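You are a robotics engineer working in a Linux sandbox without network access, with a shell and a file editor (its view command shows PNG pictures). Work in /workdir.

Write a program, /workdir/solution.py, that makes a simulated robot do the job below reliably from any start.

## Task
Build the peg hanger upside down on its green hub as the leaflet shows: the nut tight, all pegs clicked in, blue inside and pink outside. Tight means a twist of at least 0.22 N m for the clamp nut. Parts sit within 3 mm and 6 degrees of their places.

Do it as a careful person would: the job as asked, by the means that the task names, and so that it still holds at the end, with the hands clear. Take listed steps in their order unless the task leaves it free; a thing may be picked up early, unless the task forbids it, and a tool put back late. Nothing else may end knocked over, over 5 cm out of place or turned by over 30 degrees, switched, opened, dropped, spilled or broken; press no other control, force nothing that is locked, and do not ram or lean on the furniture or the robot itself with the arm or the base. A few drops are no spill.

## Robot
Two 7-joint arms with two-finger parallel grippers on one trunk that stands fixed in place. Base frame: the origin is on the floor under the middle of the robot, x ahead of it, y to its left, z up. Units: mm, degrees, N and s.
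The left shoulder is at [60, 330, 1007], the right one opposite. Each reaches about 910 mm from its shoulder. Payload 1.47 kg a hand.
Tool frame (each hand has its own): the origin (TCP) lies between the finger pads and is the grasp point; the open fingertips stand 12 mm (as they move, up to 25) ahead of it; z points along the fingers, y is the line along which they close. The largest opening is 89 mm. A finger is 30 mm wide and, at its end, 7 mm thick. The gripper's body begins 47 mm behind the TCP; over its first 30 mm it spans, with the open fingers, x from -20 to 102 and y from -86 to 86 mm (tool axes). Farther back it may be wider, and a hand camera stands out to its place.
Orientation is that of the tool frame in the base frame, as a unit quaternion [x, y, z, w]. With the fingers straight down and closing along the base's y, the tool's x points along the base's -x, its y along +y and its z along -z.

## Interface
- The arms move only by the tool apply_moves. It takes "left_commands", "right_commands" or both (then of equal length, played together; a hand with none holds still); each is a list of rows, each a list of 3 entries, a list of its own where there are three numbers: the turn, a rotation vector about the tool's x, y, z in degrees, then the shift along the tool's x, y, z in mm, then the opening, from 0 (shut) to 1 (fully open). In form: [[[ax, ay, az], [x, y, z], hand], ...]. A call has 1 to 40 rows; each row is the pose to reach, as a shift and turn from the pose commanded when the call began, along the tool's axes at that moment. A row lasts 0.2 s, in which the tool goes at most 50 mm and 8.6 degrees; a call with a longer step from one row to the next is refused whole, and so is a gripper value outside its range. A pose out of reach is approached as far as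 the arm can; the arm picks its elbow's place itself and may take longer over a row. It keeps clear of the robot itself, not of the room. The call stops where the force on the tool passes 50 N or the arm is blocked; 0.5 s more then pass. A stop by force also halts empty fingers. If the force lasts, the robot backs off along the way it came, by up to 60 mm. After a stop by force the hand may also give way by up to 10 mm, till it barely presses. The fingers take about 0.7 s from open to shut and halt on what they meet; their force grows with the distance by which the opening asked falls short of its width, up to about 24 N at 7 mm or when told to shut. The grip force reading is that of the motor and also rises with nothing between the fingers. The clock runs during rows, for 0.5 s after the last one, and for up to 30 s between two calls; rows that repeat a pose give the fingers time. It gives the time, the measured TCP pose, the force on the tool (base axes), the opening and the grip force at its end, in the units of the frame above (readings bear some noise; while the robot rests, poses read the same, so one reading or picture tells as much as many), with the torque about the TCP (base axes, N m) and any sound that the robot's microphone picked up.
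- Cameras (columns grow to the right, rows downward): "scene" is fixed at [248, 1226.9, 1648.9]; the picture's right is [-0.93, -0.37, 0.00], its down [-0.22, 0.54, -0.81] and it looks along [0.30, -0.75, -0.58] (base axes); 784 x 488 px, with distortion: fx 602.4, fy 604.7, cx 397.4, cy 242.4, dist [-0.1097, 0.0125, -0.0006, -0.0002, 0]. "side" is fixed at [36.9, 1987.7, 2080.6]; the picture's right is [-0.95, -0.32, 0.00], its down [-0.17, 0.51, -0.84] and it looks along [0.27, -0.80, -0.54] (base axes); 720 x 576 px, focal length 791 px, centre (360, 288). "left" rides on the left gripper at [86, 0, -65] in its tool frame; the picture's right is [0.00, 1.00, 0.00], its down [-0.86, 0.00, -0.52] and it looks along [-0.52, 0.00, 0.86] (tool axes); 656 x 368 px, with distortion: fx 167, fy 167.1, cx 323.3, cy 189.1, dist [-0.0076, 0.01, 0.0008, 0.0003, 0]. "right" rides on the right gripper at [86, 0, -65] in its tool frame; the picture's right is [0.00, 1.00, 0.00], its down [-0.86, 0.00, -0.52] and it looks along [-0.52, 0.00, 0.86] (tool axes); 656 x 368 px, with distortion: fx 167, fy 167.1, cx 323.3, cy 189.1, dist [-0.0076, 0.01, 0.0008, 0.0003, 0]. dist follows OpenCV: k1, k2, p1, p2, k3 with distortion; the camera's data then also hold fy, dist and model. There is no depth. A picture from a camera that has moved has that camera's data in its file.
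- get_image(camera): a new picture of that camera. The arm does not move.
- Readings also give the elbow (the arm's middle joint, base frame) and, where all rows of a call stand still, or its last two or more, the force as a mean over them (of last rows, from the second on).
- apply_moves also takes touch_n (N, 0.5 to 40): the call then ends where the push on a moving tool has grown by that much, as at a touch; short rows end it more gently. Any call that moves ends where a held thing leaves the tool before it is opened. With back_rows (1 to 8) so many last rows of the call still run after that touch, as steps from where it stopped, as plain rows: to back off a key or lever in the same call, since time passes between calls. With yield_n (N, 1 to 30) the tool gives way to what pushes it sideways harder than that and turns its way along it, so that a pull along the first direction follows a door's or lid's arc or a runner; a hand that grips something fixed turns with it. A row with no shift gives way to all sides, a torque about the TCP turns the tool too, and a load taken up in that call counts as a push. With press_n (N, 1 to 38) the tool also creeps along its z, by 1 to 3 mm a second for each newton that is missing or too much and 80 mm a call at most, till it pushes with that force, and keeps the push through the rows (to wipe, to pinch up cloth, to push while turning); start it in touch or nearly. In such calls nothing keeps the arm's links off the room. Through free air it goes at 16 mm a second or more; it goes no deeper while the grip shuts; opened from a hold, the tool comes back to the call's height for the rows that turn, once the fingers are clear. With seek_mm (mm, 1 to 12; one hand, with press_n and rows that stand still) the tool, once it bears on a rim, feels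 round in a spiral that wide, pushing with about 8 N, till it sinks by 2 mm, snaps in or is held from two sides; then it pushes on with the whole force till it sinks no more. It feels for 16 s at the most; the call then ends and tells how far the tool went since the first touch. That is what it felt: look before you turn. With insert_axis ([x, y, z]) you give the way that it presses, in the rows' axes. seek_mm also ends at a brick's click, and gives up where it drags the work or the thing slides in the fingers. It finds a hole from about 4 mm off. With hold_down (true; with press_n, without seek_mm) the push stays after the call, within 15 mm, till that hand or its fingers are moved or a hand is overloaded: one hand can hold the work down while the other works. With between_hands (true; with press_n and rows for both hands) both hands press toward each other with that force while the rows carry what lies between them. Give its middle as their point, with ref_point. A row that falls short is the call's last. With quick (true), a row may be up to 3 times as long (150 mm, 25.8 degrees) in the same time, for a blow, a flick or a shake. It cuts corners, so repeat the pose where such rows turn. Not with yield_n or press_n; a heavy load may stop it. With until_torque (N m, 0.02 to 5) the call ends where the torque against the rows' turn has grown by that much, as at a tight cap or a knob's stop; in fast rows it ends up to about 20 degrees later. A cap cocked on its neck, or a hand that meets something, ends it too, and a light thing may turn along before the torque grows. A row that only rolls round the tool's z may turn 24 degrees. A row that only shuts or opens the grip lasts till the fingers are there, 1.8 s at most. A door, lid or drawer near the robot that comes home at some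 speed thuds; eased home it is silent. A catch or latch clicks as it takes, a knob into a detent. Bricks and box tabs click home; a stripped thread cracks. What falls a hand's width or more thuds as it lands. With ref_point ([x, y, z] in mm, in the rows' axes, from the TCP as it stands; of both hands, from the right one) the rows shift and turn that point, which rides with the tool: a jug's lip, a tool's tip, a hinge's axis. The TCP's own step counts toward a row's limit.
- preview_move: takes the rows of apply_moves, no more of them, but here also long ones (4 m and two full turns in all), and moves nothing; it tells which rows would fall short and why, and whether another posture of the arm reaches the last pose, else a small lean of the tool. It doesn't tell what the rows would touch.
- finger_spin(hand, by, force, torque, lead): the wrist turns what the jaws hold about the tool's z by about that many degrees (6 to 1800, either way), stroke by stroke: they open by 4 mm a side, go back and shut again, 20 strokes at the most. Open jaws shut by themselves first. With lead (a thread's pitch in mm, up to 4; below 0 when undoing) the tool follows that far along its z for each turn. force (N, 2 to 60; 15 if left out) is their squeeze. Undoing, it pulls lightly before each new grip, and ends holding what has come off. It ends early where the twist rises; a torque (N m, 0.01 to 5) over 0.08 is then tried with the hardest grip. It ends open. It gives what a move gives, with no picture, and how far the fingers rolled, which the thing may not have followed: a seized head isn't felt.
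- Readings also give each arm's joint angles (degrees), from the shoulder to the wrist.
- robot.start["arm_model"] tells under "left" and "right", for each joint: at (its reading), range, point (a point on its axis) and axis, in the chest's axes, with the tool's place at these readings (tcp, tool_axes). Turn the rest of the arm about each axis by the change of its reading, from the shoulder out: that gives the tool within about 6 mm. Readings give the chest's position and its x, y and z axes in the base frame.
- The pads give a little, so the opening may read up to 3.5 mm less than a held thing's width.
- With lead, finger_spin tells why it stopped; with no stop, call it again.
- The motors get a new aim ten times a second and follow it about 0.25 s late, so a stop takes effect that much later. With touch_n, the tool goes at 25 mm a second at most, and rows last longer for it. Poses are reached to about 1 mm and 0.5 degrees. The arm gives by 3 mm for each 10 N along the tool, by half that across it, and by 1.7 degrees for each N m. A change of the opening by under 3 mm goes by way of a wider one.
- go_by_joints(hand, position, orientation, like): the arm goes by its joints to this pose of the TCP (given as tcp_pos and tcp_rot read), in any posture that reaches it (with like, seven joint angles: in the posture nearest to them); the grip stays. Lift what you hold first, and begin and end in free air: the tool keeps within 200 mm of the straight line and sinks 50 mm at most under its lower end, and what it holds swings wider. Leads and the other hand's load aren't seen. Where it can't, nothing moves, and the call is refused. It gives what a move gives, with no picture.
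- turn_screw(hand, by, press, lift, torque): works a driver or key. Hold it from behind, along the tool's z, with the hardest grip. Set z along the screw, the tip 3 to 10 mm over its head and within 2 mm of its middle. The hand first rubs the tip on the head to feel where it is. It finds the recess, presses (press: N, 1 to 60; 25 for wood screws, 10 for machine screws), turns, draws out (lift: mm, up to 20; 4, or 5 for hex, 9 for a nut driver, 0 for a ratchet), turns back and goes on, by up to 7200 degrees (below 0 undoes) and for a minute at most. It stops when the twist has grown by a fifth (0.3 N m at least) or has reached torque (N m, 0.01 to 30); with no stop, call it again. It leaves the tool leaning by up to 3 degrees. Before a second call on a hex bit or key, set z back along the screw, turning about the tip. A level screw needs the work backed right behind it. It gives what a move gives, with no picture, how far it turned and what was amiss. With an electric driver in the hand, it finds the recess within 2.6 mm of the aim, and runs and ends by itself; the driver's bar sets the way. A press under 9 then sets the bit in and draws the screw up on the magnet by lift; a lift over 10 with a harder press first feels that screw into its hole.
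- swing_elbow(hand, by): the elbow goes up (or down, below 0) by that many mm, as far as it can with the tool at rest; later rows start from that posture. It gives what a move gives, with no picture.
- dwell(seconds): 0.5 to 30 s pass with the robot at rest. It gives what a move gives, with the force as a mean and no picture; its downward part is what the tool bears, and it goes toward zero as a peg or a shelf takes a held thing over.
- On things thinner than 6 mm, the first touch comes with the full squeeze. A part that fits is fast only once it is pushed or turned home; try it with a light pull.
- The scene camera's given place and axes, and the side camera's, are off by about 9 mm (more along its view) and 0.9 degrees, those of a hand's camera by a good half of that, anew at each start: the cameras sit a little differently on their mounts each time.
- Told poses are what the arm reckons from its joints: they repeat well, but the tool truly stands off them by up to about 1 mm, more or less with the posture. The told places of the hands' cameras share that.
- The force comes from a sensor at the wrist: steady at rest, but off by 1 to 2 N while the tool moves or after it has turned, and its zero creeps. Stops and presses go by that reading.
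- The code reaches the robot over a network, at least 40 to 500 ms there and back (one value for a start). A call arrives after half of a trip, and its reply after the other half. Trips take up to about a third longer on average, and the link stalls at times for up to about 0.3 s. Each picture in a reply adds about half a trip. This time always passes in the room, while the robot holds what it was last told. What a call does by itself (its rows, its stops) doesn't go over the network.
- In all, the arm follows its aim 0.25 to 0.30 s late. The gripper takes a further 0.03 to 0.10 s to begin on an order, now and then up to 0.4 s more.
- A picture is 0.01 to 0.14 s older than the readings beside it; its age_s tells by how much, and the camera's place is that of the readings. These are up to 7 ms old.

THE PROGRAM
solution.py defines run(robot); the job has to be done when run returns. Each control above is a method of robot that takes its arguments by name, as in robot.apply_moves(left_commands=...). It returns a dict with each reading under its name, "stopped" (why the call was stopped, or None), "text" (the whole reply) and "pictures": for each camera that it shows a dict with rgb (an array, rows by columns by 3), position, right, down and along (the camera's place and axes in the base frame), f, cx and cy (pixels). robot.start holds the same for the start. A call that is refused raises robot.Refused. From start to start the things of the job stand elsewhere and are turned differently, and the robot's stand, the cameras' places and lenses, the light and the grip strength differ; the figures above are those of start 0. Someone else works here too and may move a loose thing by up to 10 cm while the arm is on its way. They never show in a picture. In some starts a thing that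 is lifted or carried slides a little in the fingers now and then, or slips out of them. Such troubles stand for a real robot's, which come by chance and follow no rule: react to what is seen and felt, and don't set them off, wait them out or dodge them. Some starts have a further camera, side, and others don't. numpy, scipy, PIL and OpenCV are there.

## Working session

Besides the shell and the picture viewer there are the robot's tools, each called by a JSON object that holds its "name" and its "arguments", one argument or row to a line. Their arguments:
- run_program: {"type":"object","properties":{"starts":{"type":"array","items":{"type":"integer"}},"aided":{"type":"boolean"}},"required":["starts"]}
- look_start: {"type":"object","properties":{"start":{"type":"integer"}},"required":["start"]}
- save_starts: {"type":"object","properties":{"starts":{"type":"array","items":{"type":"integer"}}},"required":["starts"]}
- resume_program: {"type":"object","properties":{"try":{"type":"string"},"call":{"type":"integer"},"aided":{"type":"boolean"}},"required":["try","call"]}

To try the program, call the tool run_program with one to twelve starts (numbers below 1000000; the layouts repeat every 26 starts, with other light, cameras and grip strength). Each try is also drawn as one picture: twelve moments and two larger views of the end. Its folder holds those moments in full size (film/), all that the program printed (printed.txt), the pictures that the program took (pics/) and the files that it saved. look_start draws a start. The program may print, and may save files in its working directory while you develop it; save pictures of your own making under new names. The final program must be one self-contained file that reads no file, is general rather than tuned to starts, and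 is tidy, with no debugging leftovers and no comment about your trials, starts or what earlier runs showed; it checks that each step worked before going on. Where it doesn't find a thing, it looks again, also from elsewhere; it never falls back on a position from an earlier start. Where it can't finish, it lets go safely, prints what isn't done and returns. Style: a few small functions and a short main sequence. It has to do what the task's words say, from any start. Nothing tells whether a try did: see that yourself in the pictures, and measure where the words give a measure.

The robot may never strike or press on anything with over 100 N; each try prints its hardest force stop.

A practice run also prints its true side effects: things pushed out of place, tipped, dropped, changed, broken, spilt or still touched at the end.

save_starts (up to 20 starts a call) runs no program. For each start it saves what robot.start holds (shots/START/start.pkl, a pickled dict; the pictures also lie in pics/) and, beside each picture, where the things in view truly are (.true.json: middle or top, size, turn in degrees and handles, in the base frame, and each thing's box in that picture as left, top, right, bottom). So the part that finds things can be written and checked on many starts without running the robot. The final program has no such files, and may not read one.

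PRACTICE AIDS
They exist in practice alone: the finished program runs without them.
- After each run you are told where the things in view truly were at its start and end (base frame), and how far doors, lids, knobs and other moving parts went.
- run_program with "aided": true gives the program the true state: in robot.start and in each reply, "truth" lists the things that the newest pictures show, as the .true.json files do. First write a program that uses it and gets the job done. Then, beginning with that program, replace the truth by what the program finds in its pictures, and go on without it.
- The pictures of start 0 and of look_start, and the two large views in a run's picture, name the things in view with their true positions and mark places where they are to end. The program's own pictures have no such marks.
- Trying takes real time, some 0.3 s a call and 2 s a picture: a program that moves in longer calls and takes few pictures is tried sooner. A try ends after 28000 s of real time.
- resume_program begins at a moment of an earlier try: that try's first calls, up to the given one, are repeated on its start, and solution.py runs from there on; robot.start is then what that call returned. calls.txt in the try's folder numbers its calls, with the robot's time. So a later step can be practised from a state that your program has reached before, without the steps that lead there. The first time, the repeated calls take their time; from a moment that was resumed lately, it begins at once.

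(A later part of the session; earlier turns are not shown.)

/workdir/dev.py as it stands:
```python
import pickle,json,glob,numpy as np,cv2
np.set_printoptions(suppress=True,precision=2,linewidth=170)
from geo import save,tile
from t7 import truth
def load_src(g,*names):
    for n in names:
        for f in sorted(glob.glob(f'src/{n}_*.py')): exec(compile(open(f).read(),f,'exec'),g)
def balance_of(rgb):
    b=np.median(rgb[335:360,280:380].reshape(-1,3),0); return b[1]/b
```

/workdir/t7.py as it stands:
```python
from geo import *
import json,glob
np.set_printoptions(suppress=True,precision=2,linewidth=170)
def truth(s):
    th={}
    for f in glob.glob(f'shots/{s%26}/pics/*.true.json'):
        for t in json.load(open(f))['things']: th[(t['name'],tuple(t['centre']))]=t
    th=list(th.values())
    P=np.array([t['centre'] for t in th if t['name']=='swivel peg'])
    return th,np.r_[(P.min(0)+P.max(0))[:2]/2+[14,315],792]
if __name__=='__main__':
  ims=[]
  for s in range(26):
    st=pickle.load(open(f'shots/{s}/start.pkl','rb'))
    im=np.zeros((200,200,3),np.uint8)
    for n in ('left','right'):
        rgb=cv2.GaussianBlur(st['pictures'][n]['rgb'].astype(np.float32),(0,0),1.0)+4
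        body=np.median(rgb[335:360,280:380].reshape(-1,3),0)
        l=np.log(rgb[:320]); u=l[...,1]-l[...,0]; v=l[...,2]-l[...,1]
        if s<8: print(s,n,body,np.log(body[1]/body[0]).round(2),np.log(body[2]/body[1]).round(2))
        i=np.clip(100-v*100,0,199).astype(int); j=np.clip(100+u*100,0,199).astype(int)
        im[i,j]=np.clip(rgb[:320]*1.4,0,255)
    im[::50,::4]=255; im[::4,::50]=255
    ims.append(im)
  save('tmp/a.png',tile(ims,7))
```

```bash
cd /workdir; ls runs | tail -14; cat runs/033_start64/printed.txt | head -40; grep -n "#" runs/033_start64/trace.txt | cut -c1-260 | grep -v "sits\|in hand\|last look" | head -90
```

```text
032_start7
032_start9
033_start55
033_start56
033_start58
033_start60
033_start63
033_start64
033_start65
033_start68
033_start69
033_start73
033_start75
033_start77
Looking again: a part slipped out of the fingers.
Looking again: a part slipped out of the fingers.
Looking again: the blue peg doesn't go into its place.
Looking again: the blue peg doesn't go into its place.
Looking again: the blue peg doesn't go into its place.
Looking again: a part slipped out of the fingers.
Looking again: a part slipped out of the fingers.
Looking again: a part slipped out of the fingers.
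Looking again: a part slipped out of the fingers.
Looking again: a part slipped out of the fingers.
Looking again: the blue peg doesn't go into its place.
Looking again: the blue peg doesn't go into its place.
Looking again: a part slipped out of the fingers.
Looking again: the blue peg doesn't go into its place.
Stopped: a blue peg couldn't be fitted. Not fitted: 1 x blue peg, 5 x pink peg
END hub None arms 3 nut [818.0] pegs 2 outer [] tilt 0
107:   # survey 242 MB [643.31, 49.81, 794.25, 0.0, 0.0, -0.04] [array([-7.6, -1.4, -9.3, -0.1,  0.4,  0.1]), array([-2.1, -6.1,  1.3, -0.3,  0.2, -0.9])] 
109:   # NUDGE arm [733.42, 112.32, 726.75] [728.6, 144.51, 726.75] left [0.26, 0.0, -0.97] [766.05, 158.23, 779.8] [773.81, 158.33, 750.82] [750.31, 197.87, 750.82]
136:   # fine 0.61 True rest 0 [-3.0, -2.8, -1.3] ERR [-0.4 -1.2  0.8] yaw -0.5 tilt 0
137:   # PLAN arm rest 0 cost 8 left at [752.6   0.7 720.8] grip [102.    0.    2.5] tilt 0 side 180 slant [-3.2 -9.5  0. ] exit [  0. 120.   0.] goal [ 621.1   33.7  794.3 -144. ]
156:   # host [-0.04, -0.5, 0.0, 0.0, 0.0, 0.0] [[0.2, 0.0, 0.0, 0.03, 0.0, 0.58]]
163:   # PLAN arm rest 0 cost 2 left at [547.1 214.2 720.8] grip [44.7 -0.   5.6] tilt 12 side 180 slant [-0.  0.  0.] exit [-20.   34.6   0. ] goal [670.8  49.8 794.3  -0. ]
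183:   # host [-0.59, -1.04, 0.0, 0.0, 0.0, 0.0] [[0.66, 0.0, 0.54, 0.0, 0.0, 0.62]]
190:   # PLAN arm rest 0 cost 0 left at [484.9 186.6 720.8] grip [52.   0.   2.5] tilt 0 side 180 slant [ 0.  0. -0.] exit [0. 0. 0.] goal [651.8  76.  794.3  72. ]
206:   # host [0.12, -1.08, 0.0, 0.0, 0.0, 0.0] [[0.62, 0.03, 0.0, 0.06, 0.0, 0.0]]
213:   # PLAN arm rest 0 cost 0 left at [631.6 393.  720.8] grip [52.   0.   2.5] tilt 0 side 180 slant [-0.  0.  0.] exit [0. 0. 0.] goal [621.1  66.  794.3 144. ]
229:   # DROP arm [622.4, 174.5, 857.5]
232:   # TROUBLE a part slipped out of the fingers
270:   # survey 260 MB 
272:   # PLAN arm rest 0 cost 0 left at [592.2 368.  720.8] grip [52.   0.   2.5] tilt 0 side 180 slant [-0.  0. -0.] exit [0. 0. 0.] goal [621.1  66.  794.3 144. ]
288:   # host [0.29, -1.0, 0.0, 0.0, 0.0, 0.0] [[0.52, 0.0, 0.31, 0.0, 0.03, 0.0]]
295:   # PLAN arm rest 0 cost 0 left at [485.6 552.2 720.8] grip [52.   0.   2.5] tilt 0 side 180 slant [ 0.  0. -0.] exit [0. 0. 0.] goal [651.8  23.7 794.3 -72. ]
307:   # DROP arm [504.2, 485.9, 877.1]
310:   # TROUBLE a part slipped out of the fingers
346:   # survey 269 MB 
348:   # PLAN arm rest 0 cost 0 left at [512.8 534.7 720.8] grip [52.   0.   2.5] tilt 0 side 180 slant [ 0.  0. -0.] exit [0. 0. 0.] goal [651.8  23.7 794.3 -72. ]
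365:   # host [-0.46, -0.06, 0.0, 0.0, 0.0, 0.0] [[0.23, 0.31, 0.0, 0.0, 0.38, 0.0]]
393:   # PLAN nut rest 0 cost 0 left at [ 615.5 -119.5  720.8] grip [0.  0.  6.5] tilt 0 side 0 slant [0. 0. 0.] exit [0. 0. 0.] goal [643.3  49.8 806.3  -0. ]
407:   # host [0.41, -0.92, 0.0, 0.0, 0.0, 0.0] [[0.26, 0.01, 0.0, 0.16, 0.0, 0.0]]
454:   # skew [3.29, 3.44, 6.08, 5.04, 4.83]
455:   # straighten left [102.0, 0.0, 2.5] [-0.0, 0.0, -1.0]
467:   # straighten left [104.7, -0.0, 5.62] [0.21, -0.0, -0.98]
477:   # straighten left [102.0, 0.0, 2.5] [0.0, -0.0, -1.0]
490:   # straighten left [102.0, 0.0, 2.5] [-0.0, -0.0, -1.0]
500:   # straighten right [102.0, 0.0, 2.5] [0.0, 0.0, -1.0]
530:   # skew [1.85, 1.26, 1.75, 0.0, 0.6]
531:   # PLAN blue rest 0 cost 3 right at [ 628.5 -234.7  727.8] grip [ 0.  0. 54.] tilt 24 side 0 slant [-0. -0.  0.] exit [0. 0. 0.] goal [743.   49.1 799.3  -0.4]
547:   # socket [0.57, 0.05, 0.0, 0.0, 0.0, -0.0] [1.0] [-30.0, 0.2, 25.0]
554:   # PLAN blue rest 0 cost 1 left at [ 532.5 -234.7  727.8] grip [ 0.  0. 54.] tilt 8 side 0 slant [ 0.  0. -0.] exit [0. 0. 0.] goal [674.8 143.8 799.3  71.5]
571:   # socket [-0.88, 0.76, 0.0, 0.0, 0.0, 0.0] [1.0] [-6.34, -18.97, 25.0]
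578:   # PLAN blue rest 0 cost 0 right at [ 676.6 -295.2  727.8] grip [ 0.  0. 54.] tilt 0 side 0 slant [0. 0. 0.] exit [0. 0. 0.] goal [563.1  -7.9 799.3  35.9]
596:   # socket [1.31, 0.13, -0.0, 0.0, 0.0, 0.0] [1.0] [-8.1, -5.86, 25.0]
603:   # PLAN blue rest 0 cost 0 right at [ 532.2 -294.8  727.8] grip [ 0.  0. 54.] tilt 0 side 0 slant [ 0.  0. -0.] exit [0. 0. 0.] goal [562.1 108.9 799.3 144. ]
618:   # socket [-0.46, 0.09, 0.0, 0.0, 0.0, -0.0] [1.0] [8.09, -5.88, 25.0]
631:   # shown [-3.0, 0.0, 0.0, 0.0, 6.0, 0.0] 0.12 [-1.46, 0.0, 0.68, -0.0, 0.39, -0.0] [0.12, 0.69] [632.2, 306.4, 807.1] ERR [-0.4 -0.2 -0.1] yaw -0.5 tilt 48
641:   # socket [-1.14, 0.44, 0.0, 0.0, 0.0, 0.0] [1.0] [8.09, -5.88, 25.0]
654:   # shown [3.0, 0.0, -9.0, 0.0, -2.0, 0.0] 0.12 [1.07, 0.0, -0.19, 0.0, -0.85, 0.0] [0.12, 0.69] [632.2, 307.3, 807.3] ERR [ 0.5 -0.4  0.6] yaw 0.2 tilt 48
663:   # socket [0.05, 0.32, 0.0, 0.0, 0.0, -0.0] [1.0] [8.09, -5.88, 25.0]
669:   # TROUBLE the blue peg doesn't go into its place
677:   # shown [0.0, 0.0, -9.0, 0.0, 2.0, 0.0] 0.13 [-0.12, 0.0, -0.16, 0.0, -0.1, 0.0] [0.12, 0.69] [632.7, 306.3, 807.3] ERR [ 0.  -0.5  0.7] yaw 0.3 tilt 49
728:   # survey 337 MB 
730:   # PLAN blue rest 0 cost 0 right at [ 677.2 -295.2  727.8] grip [ 0.  0. 54.] tilt 0 side 0 slant [ 0.  0. -0.] exit [0. 0. 0.] goal [562.8 107.3 799.3 144. ]
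747:   # socket [0.37, 0.23, 0.0, 0.0, 0.0, -0.0] [1.0] [8.09, -5.88, 25.0]
761:   # shown [-6.0, 0.0, 0.0, 0.0, 6.0, 0.0] 0.11 [-2.61, 0.0, 0.01, -0.0, 0.51, -0.0] [0.14, 0.69] [632.0, 307.0, 808.8] ERR [-1.   0.6  1. ] yaw 179.4 tilt 48
771:   # socket [-0.03, -0.81, 0.0, 0.0, 0.0, -0.0] [1.0] [8.09, -5.88, 25.0]
784:   # shown [3.0, 0.0, -3.0, 0.0, -6.0, 0.0] 0.11 [0.45, 0.0, 0.39, -0.0, -0.99, -0.0] [0.12, 0.75] [632.0, 306.4, 807.4] ERR [ 0.4 -0.8  0.5] yaw -179.7 tilt 48
794:   # socket [0.15, 0.08, 0.0, 0.0, 0.0, -0.0] [1.0] [8.09, -5.88, 25.0]
800:   # TROUBLE the blue peg doesn't go into its place
808:   # shown [3.0, 0.0, -3.0, 0.0, -6.0, 0.0] 0.11 [0.74, 0.0, 0.66, 0.0, -1.14, 0.0] [0.12, 0.69] [631.9, 307.0, 807.8] ERR [1.3 0.3 0.7] yaw -178.7 tilt 48
859:   # survey 351 MB 
861:   # PLAN blue rest 0 cost 0 right at [ 677.2 -295.5  727.8] grip [ 0.  0. 54.] tilt 0 side 0 slant [ 0. -0.  0.] exit [0. 0. 0.] goal [562.7 108.  799.3 144. ]
878:   # socket [-0.13, 0.18, 0.0, 0.0, 0.0, -0.0] [1.0] [8.09, -5.88, 25.0]
892:   # shown [-6.0, 0.0, 0.0, 0.0, 6.0, 0.0] 0.13 [-1.5, 0.0, 0.93, -0.0, -0.77, 0.0] [0.14, 0.75] [632.9, 306.3, 807.0] ERR [ 0.5 -0.7 -0.7] yaw 0.8 tilt 48
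902:   # socket [-0.36, 0.05, 0.0, 0.0, 0.0, -0.0] [1.0] [8.09, -5.88, 25.0]
916:   # shown [-3.0, 0.0, -3.0, 0.0, 6.0, 0.0] 0.17 [0.74, 0.0, -0.76, -0.0, -0.22, 0.0] [0.14, 0.81] [632.7, 307.3, 807.2] ERR [ 1.  -0.3  0.3] yaw 1.0 tilt 49
926:   # socket [0.19, 0.33, 0.0, 0.0, 0.0, -0.0] [1.0] [8.09, -5.88, 25.0]
932:   # TROUBLE the blue peg doesn't go into its place
940:   # shown [0.0, 0.0, -3.0, 0.0, -2.0, 0.0] 0.12 [-0.67, -0.0, 0.89, -0.0, -0.15, -0.0] [0.16, 0.75] [633.4, 305.8, 808.0] ERR [ 0.4 -0.2  0.3] yaw 0.8 tilt 48
992:   # survey 362 MB 
994:   # PLAN blue rest 0 cost 0 right at [ 676.9 -295.2  727.8] grip [ 0.  0. 54.] tilt 0 side 0 slant [0. 0. 0.] exit [0. 0. 0.] goal [562.6 107.4 799.3 144. ]
1007:   # DROP blue [661.9, -104.7, 892.2]
1010:   # TROUBLE a part slipped out of the fingers
1122:   # coarse blue 0.76 ERR [0.6 0.7 2.3] yaw -123.5 tilt 94
1144:   # fine 0.77 True rest 1 [-1.0, -0.7, -0.5] ERR [0.5 0.3 0.8] yaw 0.2 tilt 94
1145:   # survey 416 MB 
1147:   # NUDGE blue [693.22, -124.81, 727.75] [683.7, -140.84, 727.75] left [0.81, 0.13, -0.57] [598.3, -108.72, 784.22] [646.81, -100.86, 749.81] [642.17, -146.63, 749.81]
1186:   # fine 0.78 True rest 1 [-1.0, -0.8, -0.5] ERR [1.1 0.3 0.8] yaw -0.3 tilt 94
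1187:   # PLAN blue rest 1 cost 12 right at [ 661.2 -147.6  730.6] grip [ 2.7  0.  21.8] tilt 12 side 0 slant [-0.  0. 30.] exit [ 54.  -30.7   0. ] goal [674.3 -45.2 799.3 107.8]
1204:   # shown [-3.0, 0.0, -3.0, 0.0, -2.0, 0.0] 0.39 [12.01, 0.0, 1.9, 0.0, -1.55, 0.0] [0.54, 0.0] [634.5, 306.6, 809.0] ERR [10.5  2.5  3.8] yaw 4.8 tilt 78
1213:   # taking over taker [0.0, 0.0, 54.0] [0.14, -0.0, -0.99] giver [-18.95, 0.0, 1.92] [0.95, -0.0, 0.3]
1227:   # socket [0.97, 1.2, 0.0, 0.0, 0.0, 0.0] [1.0] [-6.13, 19.04, 25.0]
1234:   # PLAN blue rest 0 cost 0 right at [ 628.6 -294.4  727.8] grip [ 0.  0. 54.] tilt 0 side 0 slant [ 0.  0. -0.] exit [0. 0. 0.] goal [562.6 107.4 799.3 144. ]
1251:   # socket [-0.24, 0.37, 0.0, 0.0, 0.0, -0.0] [1.0] [8.09, -5.88, 25.0]
1264:   # shown [-3.0, 0.0, 0.0, 0.0, 2.0, 0.0] 0.14 [-1.0, 0.0, 1.14, -0.0, -0.46, -0.0] [0.12, 0.69] [632.2, 306.9, 806.9] ERR [-0.4 -0.5 -0. ] yaw -0.0 tilt 49
1274:   # socket [0.16, 0.22, 0.0, 0.0, 0.0, -0.0] [1.0] [8.09, -5.88, 25.0]
1288:   # shown [0.0, 0.0, -9.0, 0.0, 2.0, 0.0] 0.13 [0.24, -0.0, 0.42, -0.0, -0.24, -0.0] [0.12, 0.69] [632.3, 306.5, 807.5] ERR [ 0.1 -0.6  0.4] yaw 0.3 tilt 48
1294:   # TROUBLE a part slipped out of the fingers
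1403:   # coarse blue 0.74 ERR [1.8 1.2 1.5] yaw 155.2 tilt 91
1422:   # fine 0.75 True rest 3 [-1.2, -1.0, -0.5] ERR [ 0.5 -0.2  0.8] yaw -179.6 tilt 91
1423:   # survey 450 MB 
1425:   # PLAN blue rest 3 cost 0 left at [429.  189.8 728.5] grip [-0.  -4.7 27.1] tilt 0 side 180 slant [0. 0. 0.] exit [0. 0. 0.] goal [562.3 106.9 799.3 -36. ]
1443:   # shown [-3.0, 0.0, -3.0, 0.0, 6.0, 0.0] 0.13 [1.88, 0.0, -0.27, 0.0, 0.89, 0.0] [0.22, 0.44] [626.0, 412.7, 806.1] ERR [ 0.4 -0.1  0.6] yaw -179.7 tilt 101
1452:   # taking over taker [0.0, 0.0, 72.0] [-0.28, -0.0, -0.96] giver [-0.0, 19.18, 28.69] [0.0, -1.0, 0.03]
1465:   # socket [0.28, 0.08, 0.0, 0.0, 0.0, -0.0] [1.0] [8.09, -5.88, 25.0]
1474:   # TROUBLE a part slipped out of the fingers
1585:   # coarse blue 0.48 ERR [10.5 -8.8  5.4] yaw 167.7 tilt 90
```

```bash
cd /workdir; sed -n 600,668p runs/033_start64/trace.txt | cut -c1-240; echo; grep -n "TROUBLE\|DROP" runs/033_start69/trace.txt | cut -c1-150
```

```text
519 1006.9 apply r 4r  [561.3, -9.5, 908.5] F [0.1, -0.3, -0.3] w 26.2  
520 pic right 87 
   # sits blue 1 [4.92, 0.02, -0.0, 0.0, 0.0, -2.5] [0.53] ERR [ 4.1  3.1 -1.4] yaw -2.6 tilt 1
   # PLAN blue rest 0 cost 0 right at [ 532.2 -294.8  727.8] grip [ 0.  0. 54.] tilt 0 side 0 slant [ 0.  0. -0.] exit [0. 0. 0.] goal [562.1 108.9 799.3 144. ]
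521 1008.9 apply r 1r  [561.5, -9.5, 936.6] F [0.1, 0.0, -0.3] w 26.2  
522 1011.1 go_by r   [533.1, -293.4, 936.3] F [0.0, -0.4, 0.1] w 26.2  
523 1013.8 apply r 6r  [531.4, -296.4, 842.0] F [0.0, -0.1, -0.2] w 26.2  
524 pic right 88 
   # last look blue [0.87, 0.13, 0.0, 0.0, 0.0, -0.0] [0.74] ERR [1.  0.3 1.1] yaw -2.4 tilt 0
525 1018.0 apply r 17r {'touch_n': 5} [533.0, -294.3, 782.2] F [0.5, -0.3, 0.3] w 26.2  
526 1019.2 apply r 1r  [532.8, -294.3, 782.1] F [0.1, 0.1, 0.2] w 11.9  
527 1021.9 apply r 10r  [533.5, -294.8, 862.3] F [0.1, 0.5, -0.2] w 11.9  
528 1022.9 apply r 1r  [532.8, -294.5, 891.6] F [0.1, -0.3, -0.3] w 11.9  
529 1024.9 go_by r   [603.2, -106.9, 904.4] F [0.1, -0.1, 0.1] w 11.9  
530 1026.8 go_by r   [570.4, 103.5, 893.0] F [-0.3, -0.4, 0.1] w 11.9  
531 1027.6 apply r 1r  [571.4, 102.3, 879.5] F [-0.4, -0.1, 0.4] w 11.9  
532 pic right 89 
   # in hand blue ERR [1.1 0.4 2.5] yaw -0.1 tilt 0
   # socket [-0.46, 0.09, 0.0, 0.0, 0.0, -0.0] [1.0] [8.09, -5.88, 25.0]
533 1029.3 apply r 4r  [561.8, 109.0, 867.2] F [-0.8, 0.2, 0.0] w 11.9  
534 1033.5 apply r 19r {'touch_n': 5} [562.3, 108.3, 854.3] F [0.1, 0.0, 0.4] w 11.9 ['stopped in row 18 (right hand): TOUCH'] 
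535 1035.3 apply r 6r {'press_n': 7} [562.8, 108.6, 854.2] F [-0.9, -0.2, 6.4] w 11.9  
536 1037.2 apply r 6r {'press_n': 12} [563.8, 109.3, 854.0] F [-3.4, -2.1, 13.2] w 11.9  
537 1038.4 apply r 3r  [562.6, 107.4, 864.1] F [0.1, 0.4, -0.1] w 11.9  
538 1039.8 apply r 1r  [562.4, 107.9, 883.2] F [-0.2, -0.1, 0.4] w 11.9  
539 1041.7 go_by r   [590.7, 238.1, 875.6] F [0.1, -0.2, -0.3] w 11.9  
540 1044.0 go_by r   [632.2, 307.1, 883.4] F [0.6, 0.1, 0.2] w 11.9  
541 1045.6 apply r 4r  [632.2, 306.4, 807.1] F [0.8, 0.0, -0.4] w 11.9  
542 1047.6 go_by l   [585.9, 476.4, 933.3] F [0.0, -0.3, -0.8] w 26.2  
543 1049.6 apply l 7r  [608.6, 413.1, 874.6] F [-0.2, -0.3, -0.9] w 88.9  
544 pic left 90 
   # shown [-3.0, 0.0, 0.0, 0.0, 6.0, 0.0] 0.12 [-1.46, 0.0, 0.68, -0.0, 0.39, -0.0] [0.12, 0.69] [632.2, 306.4, 807.1] ERR [-0.4 -0.2 -0.1] yaw -0.5 tilt 48
545 1051.5 go_by l   [482.7, 465.7, 982.3] F [0.1, -0.4, -0.4] w 88.9  
546 1052.9 go_by l   [329.5, 519.3, 1056.6] F [0.0, -0.2, 0.1] w 88.9  
547 1054.6 apply r 4r  [631.2, 306.8, 896.0] F [0.5, 0.6, 0.0] w 11.9  
548 1056.2 go_by r   [604.5, 266.1, 890.8] F [0.4, 0.0, -0.3] w 11.9  
549 1057.8 go_by r   [583.9, 197.1, 887.9] F [0.4, 0.0, -0.3] w 11.9  
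550 1059.3 go_by r   [568.8, 103.4, 897.0] F [0.0, -0.3, -0.1] w 11.9  
551 1060.3 apply r 1r  [569.8, 103.5, 879.0] F [-0.3, 0.0, -0.7] w 11.9  
552 pic right 91 
   # in hand blue ERR [ 0.9 -1.3  0.3] yaw -0.0 tilt 1
   # socket [-1.14, 0.44, 0.0, 0.0, 0.0, 0.0] [1.0] [8.09, -5.88, 25.0]
553 1062.0 apply r 4r  [562.4, 108.9, 870.5] F [0.0, -0.1, -0.1] w 11.9  
554 1067.0 apply r 22r {'touch_n': 5} [562.3, 108.2, 854.3] F [-0.5, -0.5, 0.6] w 11.9 ['stopped in row 21 (right hand): TOUCH'] 
555 1068.8 apply r 6r {'press_n': 7} [562.5, 108.4, 854.1] F [-0.9, -0.8, 6.6] w 11.9  
556 1070.7 apply r 6r {'press_n': 12} [562.7, 108.7, 854.1] F [-2.3, -2.4, 11.7] w 11.9  
557 1071.9 apply r 3r  [561.4, 107.7, 863.9] F [0.1, 0.0, -0.7] w 11.9  
558 1073.3 apply r 2r  [561.6, 108.1, 898.1] F [0.2, 0.3, -0.7] w 11.9  
559 1075.2 go_by r   [589.0, 237.5, 890.8] F [0.3, 0.0, 0.2] w 11.9  
560 1077.7 go_by r   [631.4, 306.7, 897.6] F [0.5, 0.2, -0.3] w 11.9  
561 1079.5 apply r 5r  [632.2, 307.3, 807.3] F [0.8, 0.0, -0.3] w 11.9  
562 1081.6 go_by l   [587.2, 476.4, 934.1] F [0.1, -0.4, -0.7] w 88.9  
563 1083.6 apply l 7r  [607.7, 413.1, 874.0] F [0.0, -0.3, -0.8] w 88.9  
564 pic left 92 
   # shown [3.0, 0.0, -9.0, 0.0, -2.0, 0.0] 0.12 [1.07, 0.0, -0.19, 0.0, -0.85, 0.0] [0.12, 0.69] [632.2, 307.3, 807.3] ERR [ 0.5 -0.4  0.6] yaw 0.2 tilt 48
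565 1085.6 go_by l   [482.8, 466.4, 982.4] F [0.2, -0.4, -0.3] w 88.9  
566 1087.0 go_by l   [329.4, 519.7, 1056.5] F [-0.1, 0.0, -0.2] w 88.9  
567 1088.5 apply r 3r  [631.2, 307.2, 881.1] F [0.8, 0.1, -0.3] w 11.9  
568 1090.1 go_by r   [605.1, 267.3, 876.3] F [0.5, -0.2, 0.4] w 11.9  
569 1091.7 go_by r   [585.7, 196.2, 873.0] F [0.3, 0.2, -0.3] w 11.9  
570 1093.2 go_by r   [570.5, 102.1, 882.3] F [0.4, 0.0, 0.2] w 11.9  
571 pic right 93 
   # in hand blue ERR [-0.5  0.  -0.2] yaw 0.1 tilt 0
   # socket [0.05, 0.32, 0.0, 0.0, 0.0, -0.0] [1.0] [8.09, -5.88, 25.0]
572 1094.6 apply r 3r  [563.5, 107.5, 869.3] F [0.1, -0.3, 0.1] w 11.9  
573 1099.3 apply r 21r {'touch_n': 5} [563.1, 107.7, 854.2] F [0.1, -0.1, 0.7] w 11.9 ['stopped in row 20 (right hand): TOUCH'] 
574 1101.1 apply r 6r {'press_n': 7} [563.1, 107.9, 854.1] F [-1.1, -1.1, 7.5] w 11.9  
575 1103.0 apply r 6r {'press_n': 12} [563.4, 108.1, 854.1] F [-2.4, -2.6, 11.7] w 11.9  
576 1104.2 apply r 3r  [562.2, 106.6, 863.8] F [0.4, -0.2, -0.2] w 11.9  

150:   # DROP arm [551.1, 174.3, 822.5]
153:   # TROUBLE a part slipped out of the fingers
203:   # DROP arm [556.0, 171.0, 794.9]
206:   # TROUBLE a part slipped out of the fingers
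672:   # TROUBLE the blue peg doesn't go into its place
797:   # TROUBLE the blue peg doesn't go into its place
924:   # TROUBLE the blue peg doesn't go into its place
1050:   # TROUBLE the blue peg doesn't go into its place
1175:   # TROUBLE the blue peg doesn't go into its place
1300:   # TROUBLE the blue peg doesn't go into its place
1426:   # TROUBLE the blue peg doesn't go into its place
1553:   # TROUBLE the blue peg doesn't go into its place
```

```bash
cd /workdir; sed -n 425,600p runs/033_start64/trace.txt | cut -c1-220 | grep -v "go_by"
```

```text
378 pic left 71 
382 pic left 72 
383 783.3 apply l 2r  [609.1, 1.9, 925.3] F [-0.5, -1.3, -0.8] w 88.9  
389 793.0 apply l 2r  [659.8, 106.8, 896.0] F [-0.1, -1.5, -1.0] w 88.9  
390 pic left 73 
394 pic left 74 
398 pic left 75 
   # sits arm 3 [0.17, 0.47, 0.47, 0.0, 0.0, 1.91] [0.81, 0.0, 1.0, 1.0] ERR [ 0.5  0.1 -0.3] yaw 0.2 tilt 1
   # sits arm 3 [-0.09, 1.03, -0.32, 0.0, 0.0, 1.8] [0.81, 0.0, 0.94, 1.0] ERR [ 0.4 -0.6 -1.1] yaw -0.3 tilt 0
   # sits arm 3 [-0.36, -0.38, 1.04, 0.0, 0.0, 2.77] [0.8, 0.0, 1.0, 1.0] ERR [-0.6 -1.   0.3] yaw -0.5 tilt 1
   # sits arm 3 [-0.55, -0.14, 1.52, 0.0, 0.0, 1.83] [0.82, 0.0, 1.0, 1.0] ERR [-0.4 -0.8  1.8] yaw 0.0 tilt 179
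   # sits arm 3 [1.03, 0.05, -1.47, 0.0, 0.0, 2.15] [0.82, 0.0, 1.0, 1.0] ERR [ 0.1 -2.2 -1.2] yaw 0.0 tilt 0
   # skew [3.29, 3.44, 6.08, 5.04, 4.83]
   # straighten left [102.0, 0.0, 2.5] [-0.0, 0.0, -1.0]
399 806.2 apply l 1r  [608.9, 2.1, 904.8] F [-0.2, -0.8, -0.5] w 88.9  cpu 2.3
404 815.0 apply l 4r  [683.2, 173.2, 845.6] F [0.1, -1.1, -0.1] w 43.8  
405 817.0 apply l 7r {'touch_n': 5} [683.7, 172.8, 821.0] F [0.2, -0.3, 0.1] w 43.8  
406 818.2 apply l 1r  [683.7, 172.9, 820.9] F [0.1, 0.1, 0.2] w 17.8  
407 821.4 apply l 13r  [683.9, 172.9, 820.9] F [0.2, 0.1, -0.1] w 17.8  
408 822.5 apply l 1r  [683.9, 172.9, 820.9] F [0.0, -0.2, -0.1] w 28.0  
409 823.5 apply l 2r  [683.1, 173.3, 845.7] F [0.1, -0.3, -0.4] w 28.0  
   # straighten left [104.7, -0.0, 5.62] [0.21, -0.0, -0.98]
410 824.5 apply l 1r  [682.9, 173.3, 859.8] F [0.1, -0.1, -0.3] w 28.0  
413 830.3 apply l 1r  [770.6, 49.3, 849.1] F [-0.3, 1.1, 0.3] w 44.1  
414 832.3 apply l 7r {'touch_n': 5} [770.3, 49.2, 823.0] F [0.2, 0.1, 0.0] w 44.1  
415 833.6 apply l 1r  [770.4, 49.2, 823.4] F [0.3, 0.1, 0.2] w 17.8  
416 836.8 apply l 13r  [770.0, 49.8, 823.8] F [1.2, -1.1, 1.0] w 17.8  
417 837.8 apply l 1r  [771.0, 50.3, 822.6] F [0.1, -0.2, 0.0] w 28.0  
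418 838.9 apply l 2r  [770.5, 49.5, 848.8] F [0.1, -0.1, 0.1] w 28.0  
   # straighten left [102.0, 0.0, 2.5] [0.0, -0.0, -1.0]
419 839.9 apply l 1r  [766.6, 52.3, 858.3] F [0.0, 0.1, -0.7] w 28.0  
425 850.1 apply l 1r  [538.7, -25.7, 845.5] F [0.5, -1.9, -0.7] w 44.1  
426 852.2 apply l 7r {'touch_n': 5} [538.9, -26.0, 820.6] F [0.1, -0.1, 0.0] w 44.1  
427 853.8 apply l 1r  [538.9, -26.1, 820.9] F [-0.6, -0.4, 0.1] w 17.8  
428 857.0 apply l 13r  [538.3, -26.6, 820.7] F [-0.3, 0.7, -0.1] w 17.8  
429 858.0 apply l 1r  [538.3, -26.6, 820.7] F [0.3, -0.1, -0.1] w 28.0  
430 859.0 apply l 2r  [537.7, -26.4, 845.6] F [-0.1, -0.1, -0.1] w 28.0  
   # straighten left [102.0, 0.0, 2.5] [-0.0, -0.0, -1.0]
431 860.1 apply l 1r  [537.9, -26.6, 860.7] F [0.1, -0.1, -0.4] w 28.0  
434 864.8 apply l 1r  [537.6, 126.1, 845.5] F [0.2, 0.0, -0.2] w 44.1  
435 866.8 apply l 7r {'touch_n': 5} [538.5, 125.7, 820.7] F [-0.2, -0.1, 0.1] w 44.1  
436 868.1 apply l 1r  [538.5, 125.6, 820.8] F [-0.2, 0.0, 0.1] w 17.8  
437 871.1 apply l 12r  [539.3, 127.2, 820.6] F [0.4, 0.0, -0.1] w 17.8  
438 872.1 apply l 1r  [539.7, 126.0, 820.7] F [0.0, -0.2, 0.0] w 28.0  
439 873.2 apply l 2r  [539.0, 126.5, 845.8] F [-0.2, 0.0, 0.1] w 28.0  
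   # straighten right [102.0, 0.0, 2.5] [0.0, 0.0, -1.0]
440 874.2 apply l 1r  [538.5, 126.4, 860.7] F [-0.1, -0.1, 0.0] w 28.0  
445 883.4 apply r 1r  [684.7, -73.1, 846.6] F [0.9, -0.2, 0.2] w 44.1  
446 885.4 apply r 7r {'touch_n': 5} [683.0, -73.2, 820.1] F [0.0, -0.1, 0.2] w 44.1  
447 886.7 apply r 1r  [683.4, -73.1, 820.5] F [1.0, 0.1, 0.0] w 17.8  
448 889.9 apply r 13r  [682.7, -73.3, 820.5] F [0.1, 0.1, 0.3] w 17.8  
449 890.9 apply r 1r  [682.7, -73.3, 820.5] F [0.0, 0.2, 0.1] w 28.0  
450 892.0 apply r 2r  [682.4, -73.2, 845.8] F [0.0, 0.2, 0.0] w 28.0  
451 893.2 apply r 2r  [682.2, -73.2, 890.1] F [0.4, 0.0, -0.5] w 28.0  
456 901.7 apply r 1r  [603.2, 92.5, 895.5] F [0.3, 0.0, -0.2] w 88.9  
457 pic right 76 
460 pic right 77 
463 pic right 78 
   # sits arm 3 [-1.39, -0.25, 2.74, 0.0, 0.0, -0.44] [0.81, 0.0, 1.0, 1.0] ERR [ 0.7 -0.4  2. ] yaw -0.5 tilt 1
   # sits arm 3 [-0.83, -0.2, 1.91, 0.0, 0.0, -0.34] [0.81, 0.0, 1.0, 1.0] ERR [0.5 0.1 2.2] yaw -0.4 tilt 0
   # sits arm 3 [-1.71, -0.24, 2.7, 0.0, 0.0, -0.07] [0.82, 0.0, 1.0, 1.0] ERR [ 1.4 -0.1  2. ] yaw -0.1 tilt 1
   # sits arm 3 [-2.7, -0.96, 4.02, 0.0, 0.0, -0.04] [0.8, 0.0, 0.88, 1.0] ERR [ 2.1 -0.6  4.3] yaw -0.1 tilt 179
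   # sits arm 3 [-0.53, 0.3, 0.83, 0.0, 0.0, -0.11] [0.82, 0.0, 1.0, 1.0] ERR [ 0.3 -0.1  0.1] yaw -0.2 tilt 0
   # skew [1.85, 1.26, 1.75, 0.0, 0.6]
   # PLAN blue rest 0 cost 3 right at [ 628.5 -234.7  727.8] grip [ 0.  0. 54.] tilt 24 side 0 slant [-0. -0.  0.] exit [0. 0. 0.] goal [743.   49.1 799.3  -0.4]
467 920.0 apply r 3r  [629.0, -234.2, 842.3] F [0.5, -0.2, -0.1] w 25.5  
468 pic right 79 
   # last look blue [0.93, -0.26, 0.0, 0.0, 0.0, 0.0] [0.9] ERR [1.4 0.1 1.1] yaw 0.3 tilt 0
469 924.0 apply r 16r {'touch_n': 5} [629.6, -234.6, 781.9] F [-0.1, -0.1, -0.3] w 25.5  
470 925.0 apply r 1r  [629.4, -234.7, 781.7] F [-0.2, 0.0, -0.2] w 11.9  
471 927.7 apply r 10r  [629.2, -235.7, 861.7] F [-0.4, 0.1, 0.0] w 11.9  
472 928.8 apply r 2r  [629.0, -235.2, 891.7] F [0.1, -0.1, -0.4] w 11.9  
475 932.6 apply r 1r  [713.0, 49.5, 878.4] F [-0.3, -0.2, 0.8] w 11.9  
476 pic right 80 
   # in hand blue ERR [ 1.1 -0.5  0.8] yaw -0.4 tilt 0
   # socket [0.57, 0.05, 0.0, 0.0, 0.0, -0.0] [1.0] [-30.0, 0.2, 25.0]
477 934.5 apply r 5r  [742.7, 49.7, 868.3] F [0.0, -0.2, 0.0] w 11.9  
478 939.1 apply r 21r {'touch_n': 5} [744.6, 49.1, 854.0] F [0.5, 0.2, 1.4] w 11.9 ['heard: snap', 'stopped in row 20 (right hand): TOUCH'] 
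479 940.1 apply r 1r  [744.5, 49.0, 853.9] F [-0.1, 0.0, 0.2] w 25.9  
480 941.6 apply r 4r  [744.3, 49.0, 909.5] F [0.0, -0.2, 0.3] w 25.9  
481 pic right 81 
   # sits blue 1 [5.02, -0.05, 0.0, 0.0, 0.0, 0.0] [0.42] ERR [ 5.6  0.1 -0.4] yaw -0.4 tilt 0
   # PLAN blue rest 0 cost 1 left at [ 532.5 -234.7  727.8] grip [ 0.  0. 54.] tilt 8 side 0 slant [ 0.  0. -0.] exit [0. 0. 0.] goal [674.8 143.8 799.3  71.5]
482 944.2 apply r 1r  [743.8, 49.7, 924.2] F [0.0, 0.3, 0.5] w 25.9  cpu 1.4
487 953.9 apply l 3r  [532.4, -233.9, 841.6] F [0.2, -0.1, 0.3] w 26.2  
488 pic left 82 
   # last look blue [0.12, -0.89, 0.0, 0.0, 0.0, -0.0] [0.94] ERR [ 0.6 -0.6  1.1] yaw 0.2 tilt 0
489 957.9 apply l 16r {'touch_n': 5} [532.0, -235.2, 781.0] F [-0.2, 0.2, 0.2] w 26.2  
490 959.0 apply l 1r  [532.7, -235.3, 782.2] F [-0.2, -0.4, 0.8] w 11.9  
491 961.6 apply l 10r  [532.3, -235.3, 861.0] F [-0.2, 0.0, -0.1] w 11.9  
492 962.9 apply l 2r  [527.8, -229.5, 905.8] F [-0.1, 0.2, -0.7] w 11.9  
494 965.6 apply l 2r  [669.3, 125.1, 878.3] F [-0.2, 0.3, 0.3] w 11.9  
495 pic left 83 
   # in hand blue ERR [0.3 0.  0.2] yaw 0.4 tilt 0
   # socket [-0.88, 0.76, 0.0, 0.0, 0.0, 0.0] [1.0] [-6.34, -18.97, 25.0]
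496 967.3 apply l 4r  [673.3, 143.2, 867.8] F [-0.1, 0.2, 0.2] w 11.9  
497 971.9 apply l 20r {'touch_n': 5} [674.5, 144.1, 854.9] F [0.6, 0.3, 1.2] w 11.9 ['heard: snap', 'stopped in row 20 (left hand): TOUCH'] 
498 973.0 apply l 1r  [673.9, 142.7, 854.1] F [0.0, 0.2, -0.1] w 26.2  
499 974.4 apply l 4r  [674.2, 143.1, 910.1] F [0.0, 0.0, -0.1] w 26.2  
500 pic left 84 
   # sits blue 1 [0.19, -0.07, 0.0, 0.0, 0.0, -2.5] [0.46] ERR [-0.1 -0.6 -1.4] yaw -2.0 tilt 1
   # PLAN blue rest 0 cost 0 right at [ 676.6 -295.2  727.8] grip [ 0.  0. 54.] tilt 0 side 0 slant [0. 0. 0.] exit [0. 0. 0.] goal [563.1  -7.9 799.3  35.9]
501 976.7 apply l 1r  [674.0, 142.5, 924.4] F [0.2, 0.2, -0.1] w 26.2  cpu 1.2
507 987.0 apply r 2r  [676.5, -295.5, 841.8] F [0.0, 0.0, 0.2] w 25.9  
508 pic right 85 
   # last look blue [0.06, 0.16, 0.0, 0.0, 0.0, -0.0] [0.7] ERR [ 0.7 -0.   1.1] yaw -4.2 tilt 0
509 991.3 apply r 17r {'touch_n': 5} [676.8, -295.3, 781.4] F [0.3, 0.1, -0.1] w 25.9  
510 992.3 apply r 1r  [676.6, -295.6, 781.6] F [0.1, 0.1, -0.1] w 12.2  
511 995.0 apply r 10r  [677.2, -294.3, 862.3] F [0.1, 0.3, -0.1] w 11.9  
512 996.1 apply r 2r  [677.0, -294.2, 891.3] F [0.0, 0.3, -0.7] w 11.9  
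514 998.4 apply r 1r  [555.1, -12.8, 877.9] F [-0.3, 0.3, 0.2] w 11.9  
515 pic right 86 
   # in hand blue ERR [1.2 1.3 0.4] yaw -0.1 tilt 0
   # socket [1.31, 0.13, -0.0, 0.0, 0.0, 0.0] [1.0] [-8.1, -5.86, 25.0]
516 999.8 apply r 3r  [562.3, -9.0, 868.0] F [0.0, 0.4, 0.2] w 11.9  
517 1004.4 apply r 21r {'touch_n': 5} [562.5, -8.8, 854.0] F [0.9, 0.4, 1.4] w 11.9 ['heard: snap', 'stopped in row 20 (right hand): TOUCH'] 
518 1005.5 apply r 1r  [561.5, -9.4, 853.8] F [0.0, -0.4, -0.2] w 26.2  
519 1006.9 apply r 4r  [561.3, -9.5, 908.5] F [0.1, -0.3, -0.3] w 26.2  
```

```bash
cd /workdir; grep -n "tilt 1[0-9][0-9]" runs/033_start*/trace.txt | grep -v "blue\|pink\|shown" | cut -c1-200 | head -50; cat rep.py; cat t57.py t56.py
```

```text
runs/033_start56/trace.txt:969:   # fine 0.59 True rest 3 [-0.6, -0.5, -0.3] ERR [-0.7  1.3  1.3] yaw 178.1 tilt 109
runs/033_start58/trace.txt:511:   # last look nut [-0.62, 0.3, 0.0, 0.0, 0.0, 0.0] [0.05, 0.56] ERR [ 0.1 -0.4  0.9] yaw 117.0 tilt 180
runs/033_start58/trace.txt:616:   # last look nut [-0.38, 0.39, 0.0, 0.0, 0.0, 0.0] [0.04, 0.5] ERR [ 0.2 -1.   0.9] yaw 117.0 tilt 180
runs/033_start58/trace.txt:721:   # last look nut [-0.94, 0.72, 0.0, 0.0, 0.0, 0.0] [0.03, 0.5] ERR [-0.4 -0.7  0.9] yaw 117.0 tilt 180
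runs/033_start58/trace.txt:826:   # last look nut [-0.67, 0.31, 0.0, 0.0, 0.0, 0.0] [0.05, 0.5] ERR [ 0.  -1.   0.9] yaw 117.0 tilt 180
runs/033_start58/trace.txt:925:   # coarse nut 0.85 ERR [-0.2 -1.4  1.5] yaw 23.5 tilt 180
runs/033_start58/trace.txt:940:   # fine 0.84 True rest 0 [-1.1, -1.1, -0.9] ERR [ 0.3 -0.6 18.7] yaw 17.8 tilt 180
runs/033_start58/trace.txt:950:   # last look nut [-0.4, -0.1, -0.0, 0.0, -0.0, 0.0] [0.82, 0.0] ERR [ 0.2 -0.2 18.7] yaw 17.8 tilt 180
runs/033_start60/trace.txt:269:   # last look arm [0.56, 0.29, 0.0, 0.0, 0.0, -0.14] [0.92, 0.88, 1.0, 1.0] ERR [-0.2  0.5  0.1] yaw 0.1 tilt 180
runs/033_start64/trace.txt:279:   # last look arm [0.23, 0.49, 0.0, 0.0, 0.0, 0.18] [0.93, 1.0, 1.0, 0.94] ERR [-0.1 -0.3  0.8] yaw -0.4 tilt 180
runs/033_start64/trace.txt:287:   # in hand [0.43, 0.35, -0.26, 0.0, 0.21, 0.2] [0.3, 1.0, 0.88, 0.69] ERR [ 0.1 -0.7  1.2] yaw -0.6 tilt 180
runs/033_start64/trace.txt:294:   # sits arm 1 [-0.55, 0.56, 0.58, 0.0, 0.0, 0.17] [0.71, 1.0, 1.0, 1.0] ERR [ 0.3 -0.8  0.8] yaw 0.1 tilt 180
runs/033_start64/trace.txt:391:   # sits arm 3 [0.01, -0.06, 1.11, 0.0, 0.0, 0.06] [1.0, 1.0, 1.0, 1.0] ERR [ 0.3 -0.8  1.4] yaw 0.2 tilt 180
runs/033_start64/trace.txt:452:   # sits arm 3 [-0.55, -0.14, 1.52, 0.0, 0.0, 1.83] [0.82, 0.0, 1.0, 1.0] ERR [-0.4 -0.8  1.8] yaw 0.0 tilt 179
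runs/033_start64/trace.txt:528:   # sits arm 3 [-2.7, -0.96, 4.02, 0.0, 0.0, -0.04] [0.8, 0.0, 0.88, 1.0] ERR [ 2.1 -0.6  4.3] yaw -0.1 tilt 179
runs/033_start69/trace.txt:199:   # last look arm [0.07, -0.33, 0.0, 0.0, 0.0, 0.05] [0.96, 0.69, 0.56, 0.56] ERR [-0.8 -0.1  0.5] yaw 0.2 tilt 180
runs/033_start69/trace.txt:251:   # last look arm [0.19, -0.17, 0.0, 0.0, 0.0, 0.05] [0.93, 0.75, 0.38, 0.31] ERR [-0.  -0.6  0.5] yaw 0.4 tilt 180
runs/033_start69/trace.txt:260:   # in hand [0.34, 0.81, 0.05, 0.0, 0.62, 0.08] [0.3, 0.53, 0.44, 1.0] ERR [-1.1 -0.3  0. ] yaw -0.2 tilt 180
runs/033_start69/trace.txt:267:   # sits arm 1 [0.29, 1.62, -0.5, 0.0, 0.0, -0.29] [0.94, 0.75, 1.0, 1.0] ERR [-0.1 -0.1 -0.5] yaw -0.2 tilt 180
runs/033_start69/trace.txt:351:   # sits arm 3 [-0.94, -0.69, 0.31, 0.0, 0.0, 0.39] [0.94, 1.0, 1.0, 1.0] ERR [-0.2 -0.5  0.3] yaw 0.2 tilt 180
runs/033_start69/trace.txt:441:   # sits arm 3 [-1.47, -0.07, 1.55, 0.0, 0.0, 2.02] [0.74, 0.0, 1.0, 1.0] ERR [ 0.7 -1.2  1.6] yaw 0.2 tilt 179
runs/033_start69/trace.txt:517:   # sits arm 3 [-2.24, -1.67, 3.04, 0.0, 0.0, 0.68] [0.73, 0.0, 1.0, 0.75] ERR [1.2 0.2 3.1] yaw -0.3 tilt 179
runs/033_start69/trace.txt:548:   # sits arm 3 [-1.57, -0.33, 2.0, 0.0, 0.0, 0.06] [0.76, 0.0, 1.0, 1.0] ERR [ 0.3 -0.9  2. ] yaw 0.1 tilt 179
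runs/033_start75/trace.txt:254:   # last look arm [0.94, -0.4, 0.0, 0.0, 0.0, 0.13] [0.8, 1.0, 1.0, 1.0] ERR [-0.6  1.1  0.3] yaw 0.4 tilt 180
runs/033_start75/trace.txt:262:   # in hand [-0.36, 0.3, 0.58, -0.0, 1.65, 0.04] [0.29, 0.94, 1.0, 0.88] ERR [-1.   0.7  0.8] yaw 0.1 tilt 179
runs/033_start75/trace.txt:269:   # sits arm 1 [0.85, -0.14, -0.12, 0.0, 0.0, -0.12] [0.79, 1.0, 1.0, 1.0] ERR [-1.   1.3 -0.3] yaw -0.0 tilt 180
runs/033_start75/trace.txt:355:   # sits arm 3 [-1.22, 0.35, 1.86, 0.0, 0.0, 0.01] [1.0, 1.0, 1.0, 0.69] ERR [-0.2  0.2  1.7] yaw -0.0 tilt 180
# replay helper: pictures of a run with the program's state at that moment
from dev import *
load_src(globals(),'a','b','c','d','e','e2','f','g')
def note(*a,**k): pass
load_src(globals(),'h')
from off import overlay as _o
import off,time
class FH: pass
class Run:
    def __init__(s,name):
        s.dir='runs/'+name; s.P=pickle.load(open(s.dir+'/pics.pkl','rb')); s.F=pickle.load(open(s.dir+'/fixed.pkl','rb'))
        s.final=s.P[-1]['state']; f=s.F['fixed']; s.fixed=f
        if name[:3]=='021': n=len(JIG)+len(s.F['tall']); s.fixed=np.r_[f[:n],f[n:][f[n:,2]<760]]
        if s.F['outline'] is not None and s.F['outline'].ndim==3: s.F['outline']=ConvexHull(cv2.boxPoints(cv2.minAreaRect(s.F['outline'][:,0].astype(np.float32)))).equations
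    def at(s,i):
        p=s.P[i]; st=p['state']; k=int(p['hand']=='right'); h=FH(); h.__dict__.update(st['hands'][k]); h.name=p['hand']
        h.balance,h.mount=s.final['hands'][k]['balance'],s.final['hands'][k]['mount']
        b=Bench.__new__(Bench); b.hub=Part('hub',s.final['hub']); b.table=s.final['table']; b.fixed=s.fixed; b.tall=s.F['tall']; b.outline=s.F['outline']; b.parts=[]
        for kind,pose,m in st['parts']: q=Part(kind,pose); q.mounted=m; b.parts.append(q)
        h.held=None if h.held is None else b.parts[h.held]
        return b,h,Picture(p['pic'],h),p['truth']
def overlay(p,items,k=3,box=None,reach=1.2):
    off.PIECES,off.find_edges=PIECES,find_edges
    return _o(p,items,k,box,reach)
from rep import *
import rep,sys
r=Run(sys.argv[1]); ims=[]
for i in map(int,sys.argv[2:]):
    b,h,p,t=r.at(i); part=h.held or min((q for q in b.parts if not q.mounted),key=lambda q:np.linalg.norm(q.middle()-place(h.pose)))
    rep.PIECES['x']=ALL_PIECES[part.kind]
    ims.append(overlay(b.hide(p,part),[(part.pose,'x')],4,170)); ims.append(overlay(p,[],4,None)[::2,::2][:680,300:980])
save('tmp/a.png',np.hstack([cv2.resize(i,(500,500)) for i in ims]))
# crops round a true place in given pictures: t56.py RUN x y z i0 i1   (place relative to hub)
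from rep import *
import sys
r=Run(sys.argv[1]); ims=[]; d=np.array(list(map(float,sys.argv[2:5])))
for i in range(int(sys.argv[5]),int(sys.argv[6])+1):
    b,h,p,t=r.at(i); c=p.project(place(b.hub.pose)+d).round().astype(int); w=70
    if not(0<c[0]<656 and 0<c[1]<368): continue
    im=np.pad(np.clip(p.raw*p.balance*1.3,0,255).astype(np.uint8),((200,200),(200,200),(0,0)))[c[1]+200-w:c[1]+200+w,c[0]+200-w:c[0]+200+w]
    im=cv2.resize(im,(280,280),interpolation=cv2.INTER_CUBIC); cv2.putText(im,str(i),(3,14),0,.5,(255,255,0),1); ims.append(im)
save('tmp/a.png',tile(ims,5))
```

```bash
cd /workdir; export OMP_NUM_THREADS=1; for r in 64:279 69:199 75:254 60:269; do s=${r%:*}; l=${r#*:}; sed -n "$((l-1)),$((l+8))p" runs/033_start$s/trace.txt | grep "pic\|#" | cut -c1-150; echo; done; grep -n -B1 "last look arm" runs/033_start64/trace.txt | cut -c1-100; cat dev.py; cat t52.py
```

```text
252 pic left 49 
   # last look arm [0.23, 0.49, 0.0, 0.0, 0.0, 0.18] [0.93, 1.0, 1.0, 0.94] ERR [-0.1 -0.3  0.8] yaw -0.4 tilt 180
259 pic left 50 
   # in hand [0.43, 0.35, -0.26, 0.0, 0.21, 0.2] [0.3, 1.0, 0.88, 0.69] ERR [ 0.1 -0.7  1.2] yaw -0.6 tilt 180

184 pic left 38 
   # last look arm [0.07, -0.33, 0.0, 0.0, 0.0, 0.05] [0.96, 0.69, 0.56, 0.56] ERR [-0.8 -0.1  0.5] yaw 0.2 tilt 180
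   # DROP arm [556.0, 171.0, 794.9]
   # TROUBLE a part slipped out of the fingers

233 pic left 47 
   # last look arm [0.94, -0.4, 0.0, 0.0, 0.0, 0.13] [0.8, 1.0, 1.0, 1.0] ERR [-0.6  1.1  0.3] yaw 0.4 tilt 180
240 pic left 48 
   # in hand [-0.36, 0.3, 0.58, -0.0, 1.65, 0.04] [0.29, 0.94, 1.0, 0.88] ERR [-1.   0.7  0.8] yaw 0.1 tilt 179

244 pic left 50 
   # last look arm [0.56, 0.29, 0.0, 0.0, 0.0, -0.14] [0.92, 0.88, 1.0, 1.0] ERR [-0.2  0.5  0.1] yaw 0.1 tilt 180
   # DROP arm [537.1, 303.3, 823.5]
   # TROUBLE a part slipped out of the fingers

143-138 pic left 31 
144:   # last look arm [-0.38, -0.27, 0.0, 0.0, 0.0, 0.12] [0.48, 1.0, 0.0, 0.81] ERR [-0.4 -1.6  0.
--
168-158 pic left 34 
169:   # last look arm [-1.11, -0.26, 0.0, 0.0, 0.0, -0.03] [0.82, 1.0, 1.0, 0.81] ERR [-1.3 -0.4  0
--
195-180 pic left 37 
196:   # last look arm [-0.67, -0.1, 0.0, 0.0, 0.0, -0.09] [0.81, 1.0, 1.0, 0.88] ERR [ 0.6 -1.1  0.
--
221-201 pic left 40 
222:   # last look arm [-0.51, -0.17, 0.0, 0.0, 0.0, 0.0] [0.73, 1.0, 1.0, 1.0] ERR [0.  0.1 0.8] ya
--
278-252 pic left 49 
279:   # last look arm [0.23, 0.49, 0.0, 0.0, 0.0, 0.18] [0.93, 1.0, 1.0, 0.94] ERR [-0.1 -0.3  0.8]
--
300-269 pic left 52 
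301:   # last look arm [-1.65, -1.18, 0.0, 0.0, 0.0, 0.42] [0.76, 1.0, 1.0, 1.0] ERR [0.5 0.9 0.8] y
--
354-317 pic left 61 
355:   # last look arm [-1.18, 0.01, 0.0, 0.0, 0.0, -0.17] [0.73, 1.0, 1.0, 1.0] ERR [0.3 0.5 0.8] y
import pickle,json,glob,numpy as np,cv2
np.set_printoptions(suppress=True,precision=2,linewidth=170)
from geo import save,tile
from t7 import truth
def load_src(g,*names):
    for n in names:
        for f in sorted(glob.glob(f'src/{n}_*.py')): exec(compile(open(f).read(),f,'exec'),g)
def balance_of(rgb):
    b=np.median(rgb[335:360,280:380].reshape(-1,3),0); return b[1]/b
from rep import *
import sys
r=Run(sys.argv[1]); ims=[]
for i in map(int,sys.argv[2:]):
    im=np.clip(r.at(i)[2].raw*r.at(i)[2].balance*1.2,0,255).astype(np.uint8).copy(); cv2.putText(im,str(i),(3,14),0,.5,(255,255,0),1); ims.append(im)
save('tmp/a.png',tile(ims,3 if len(ims)>4 else 2))
```

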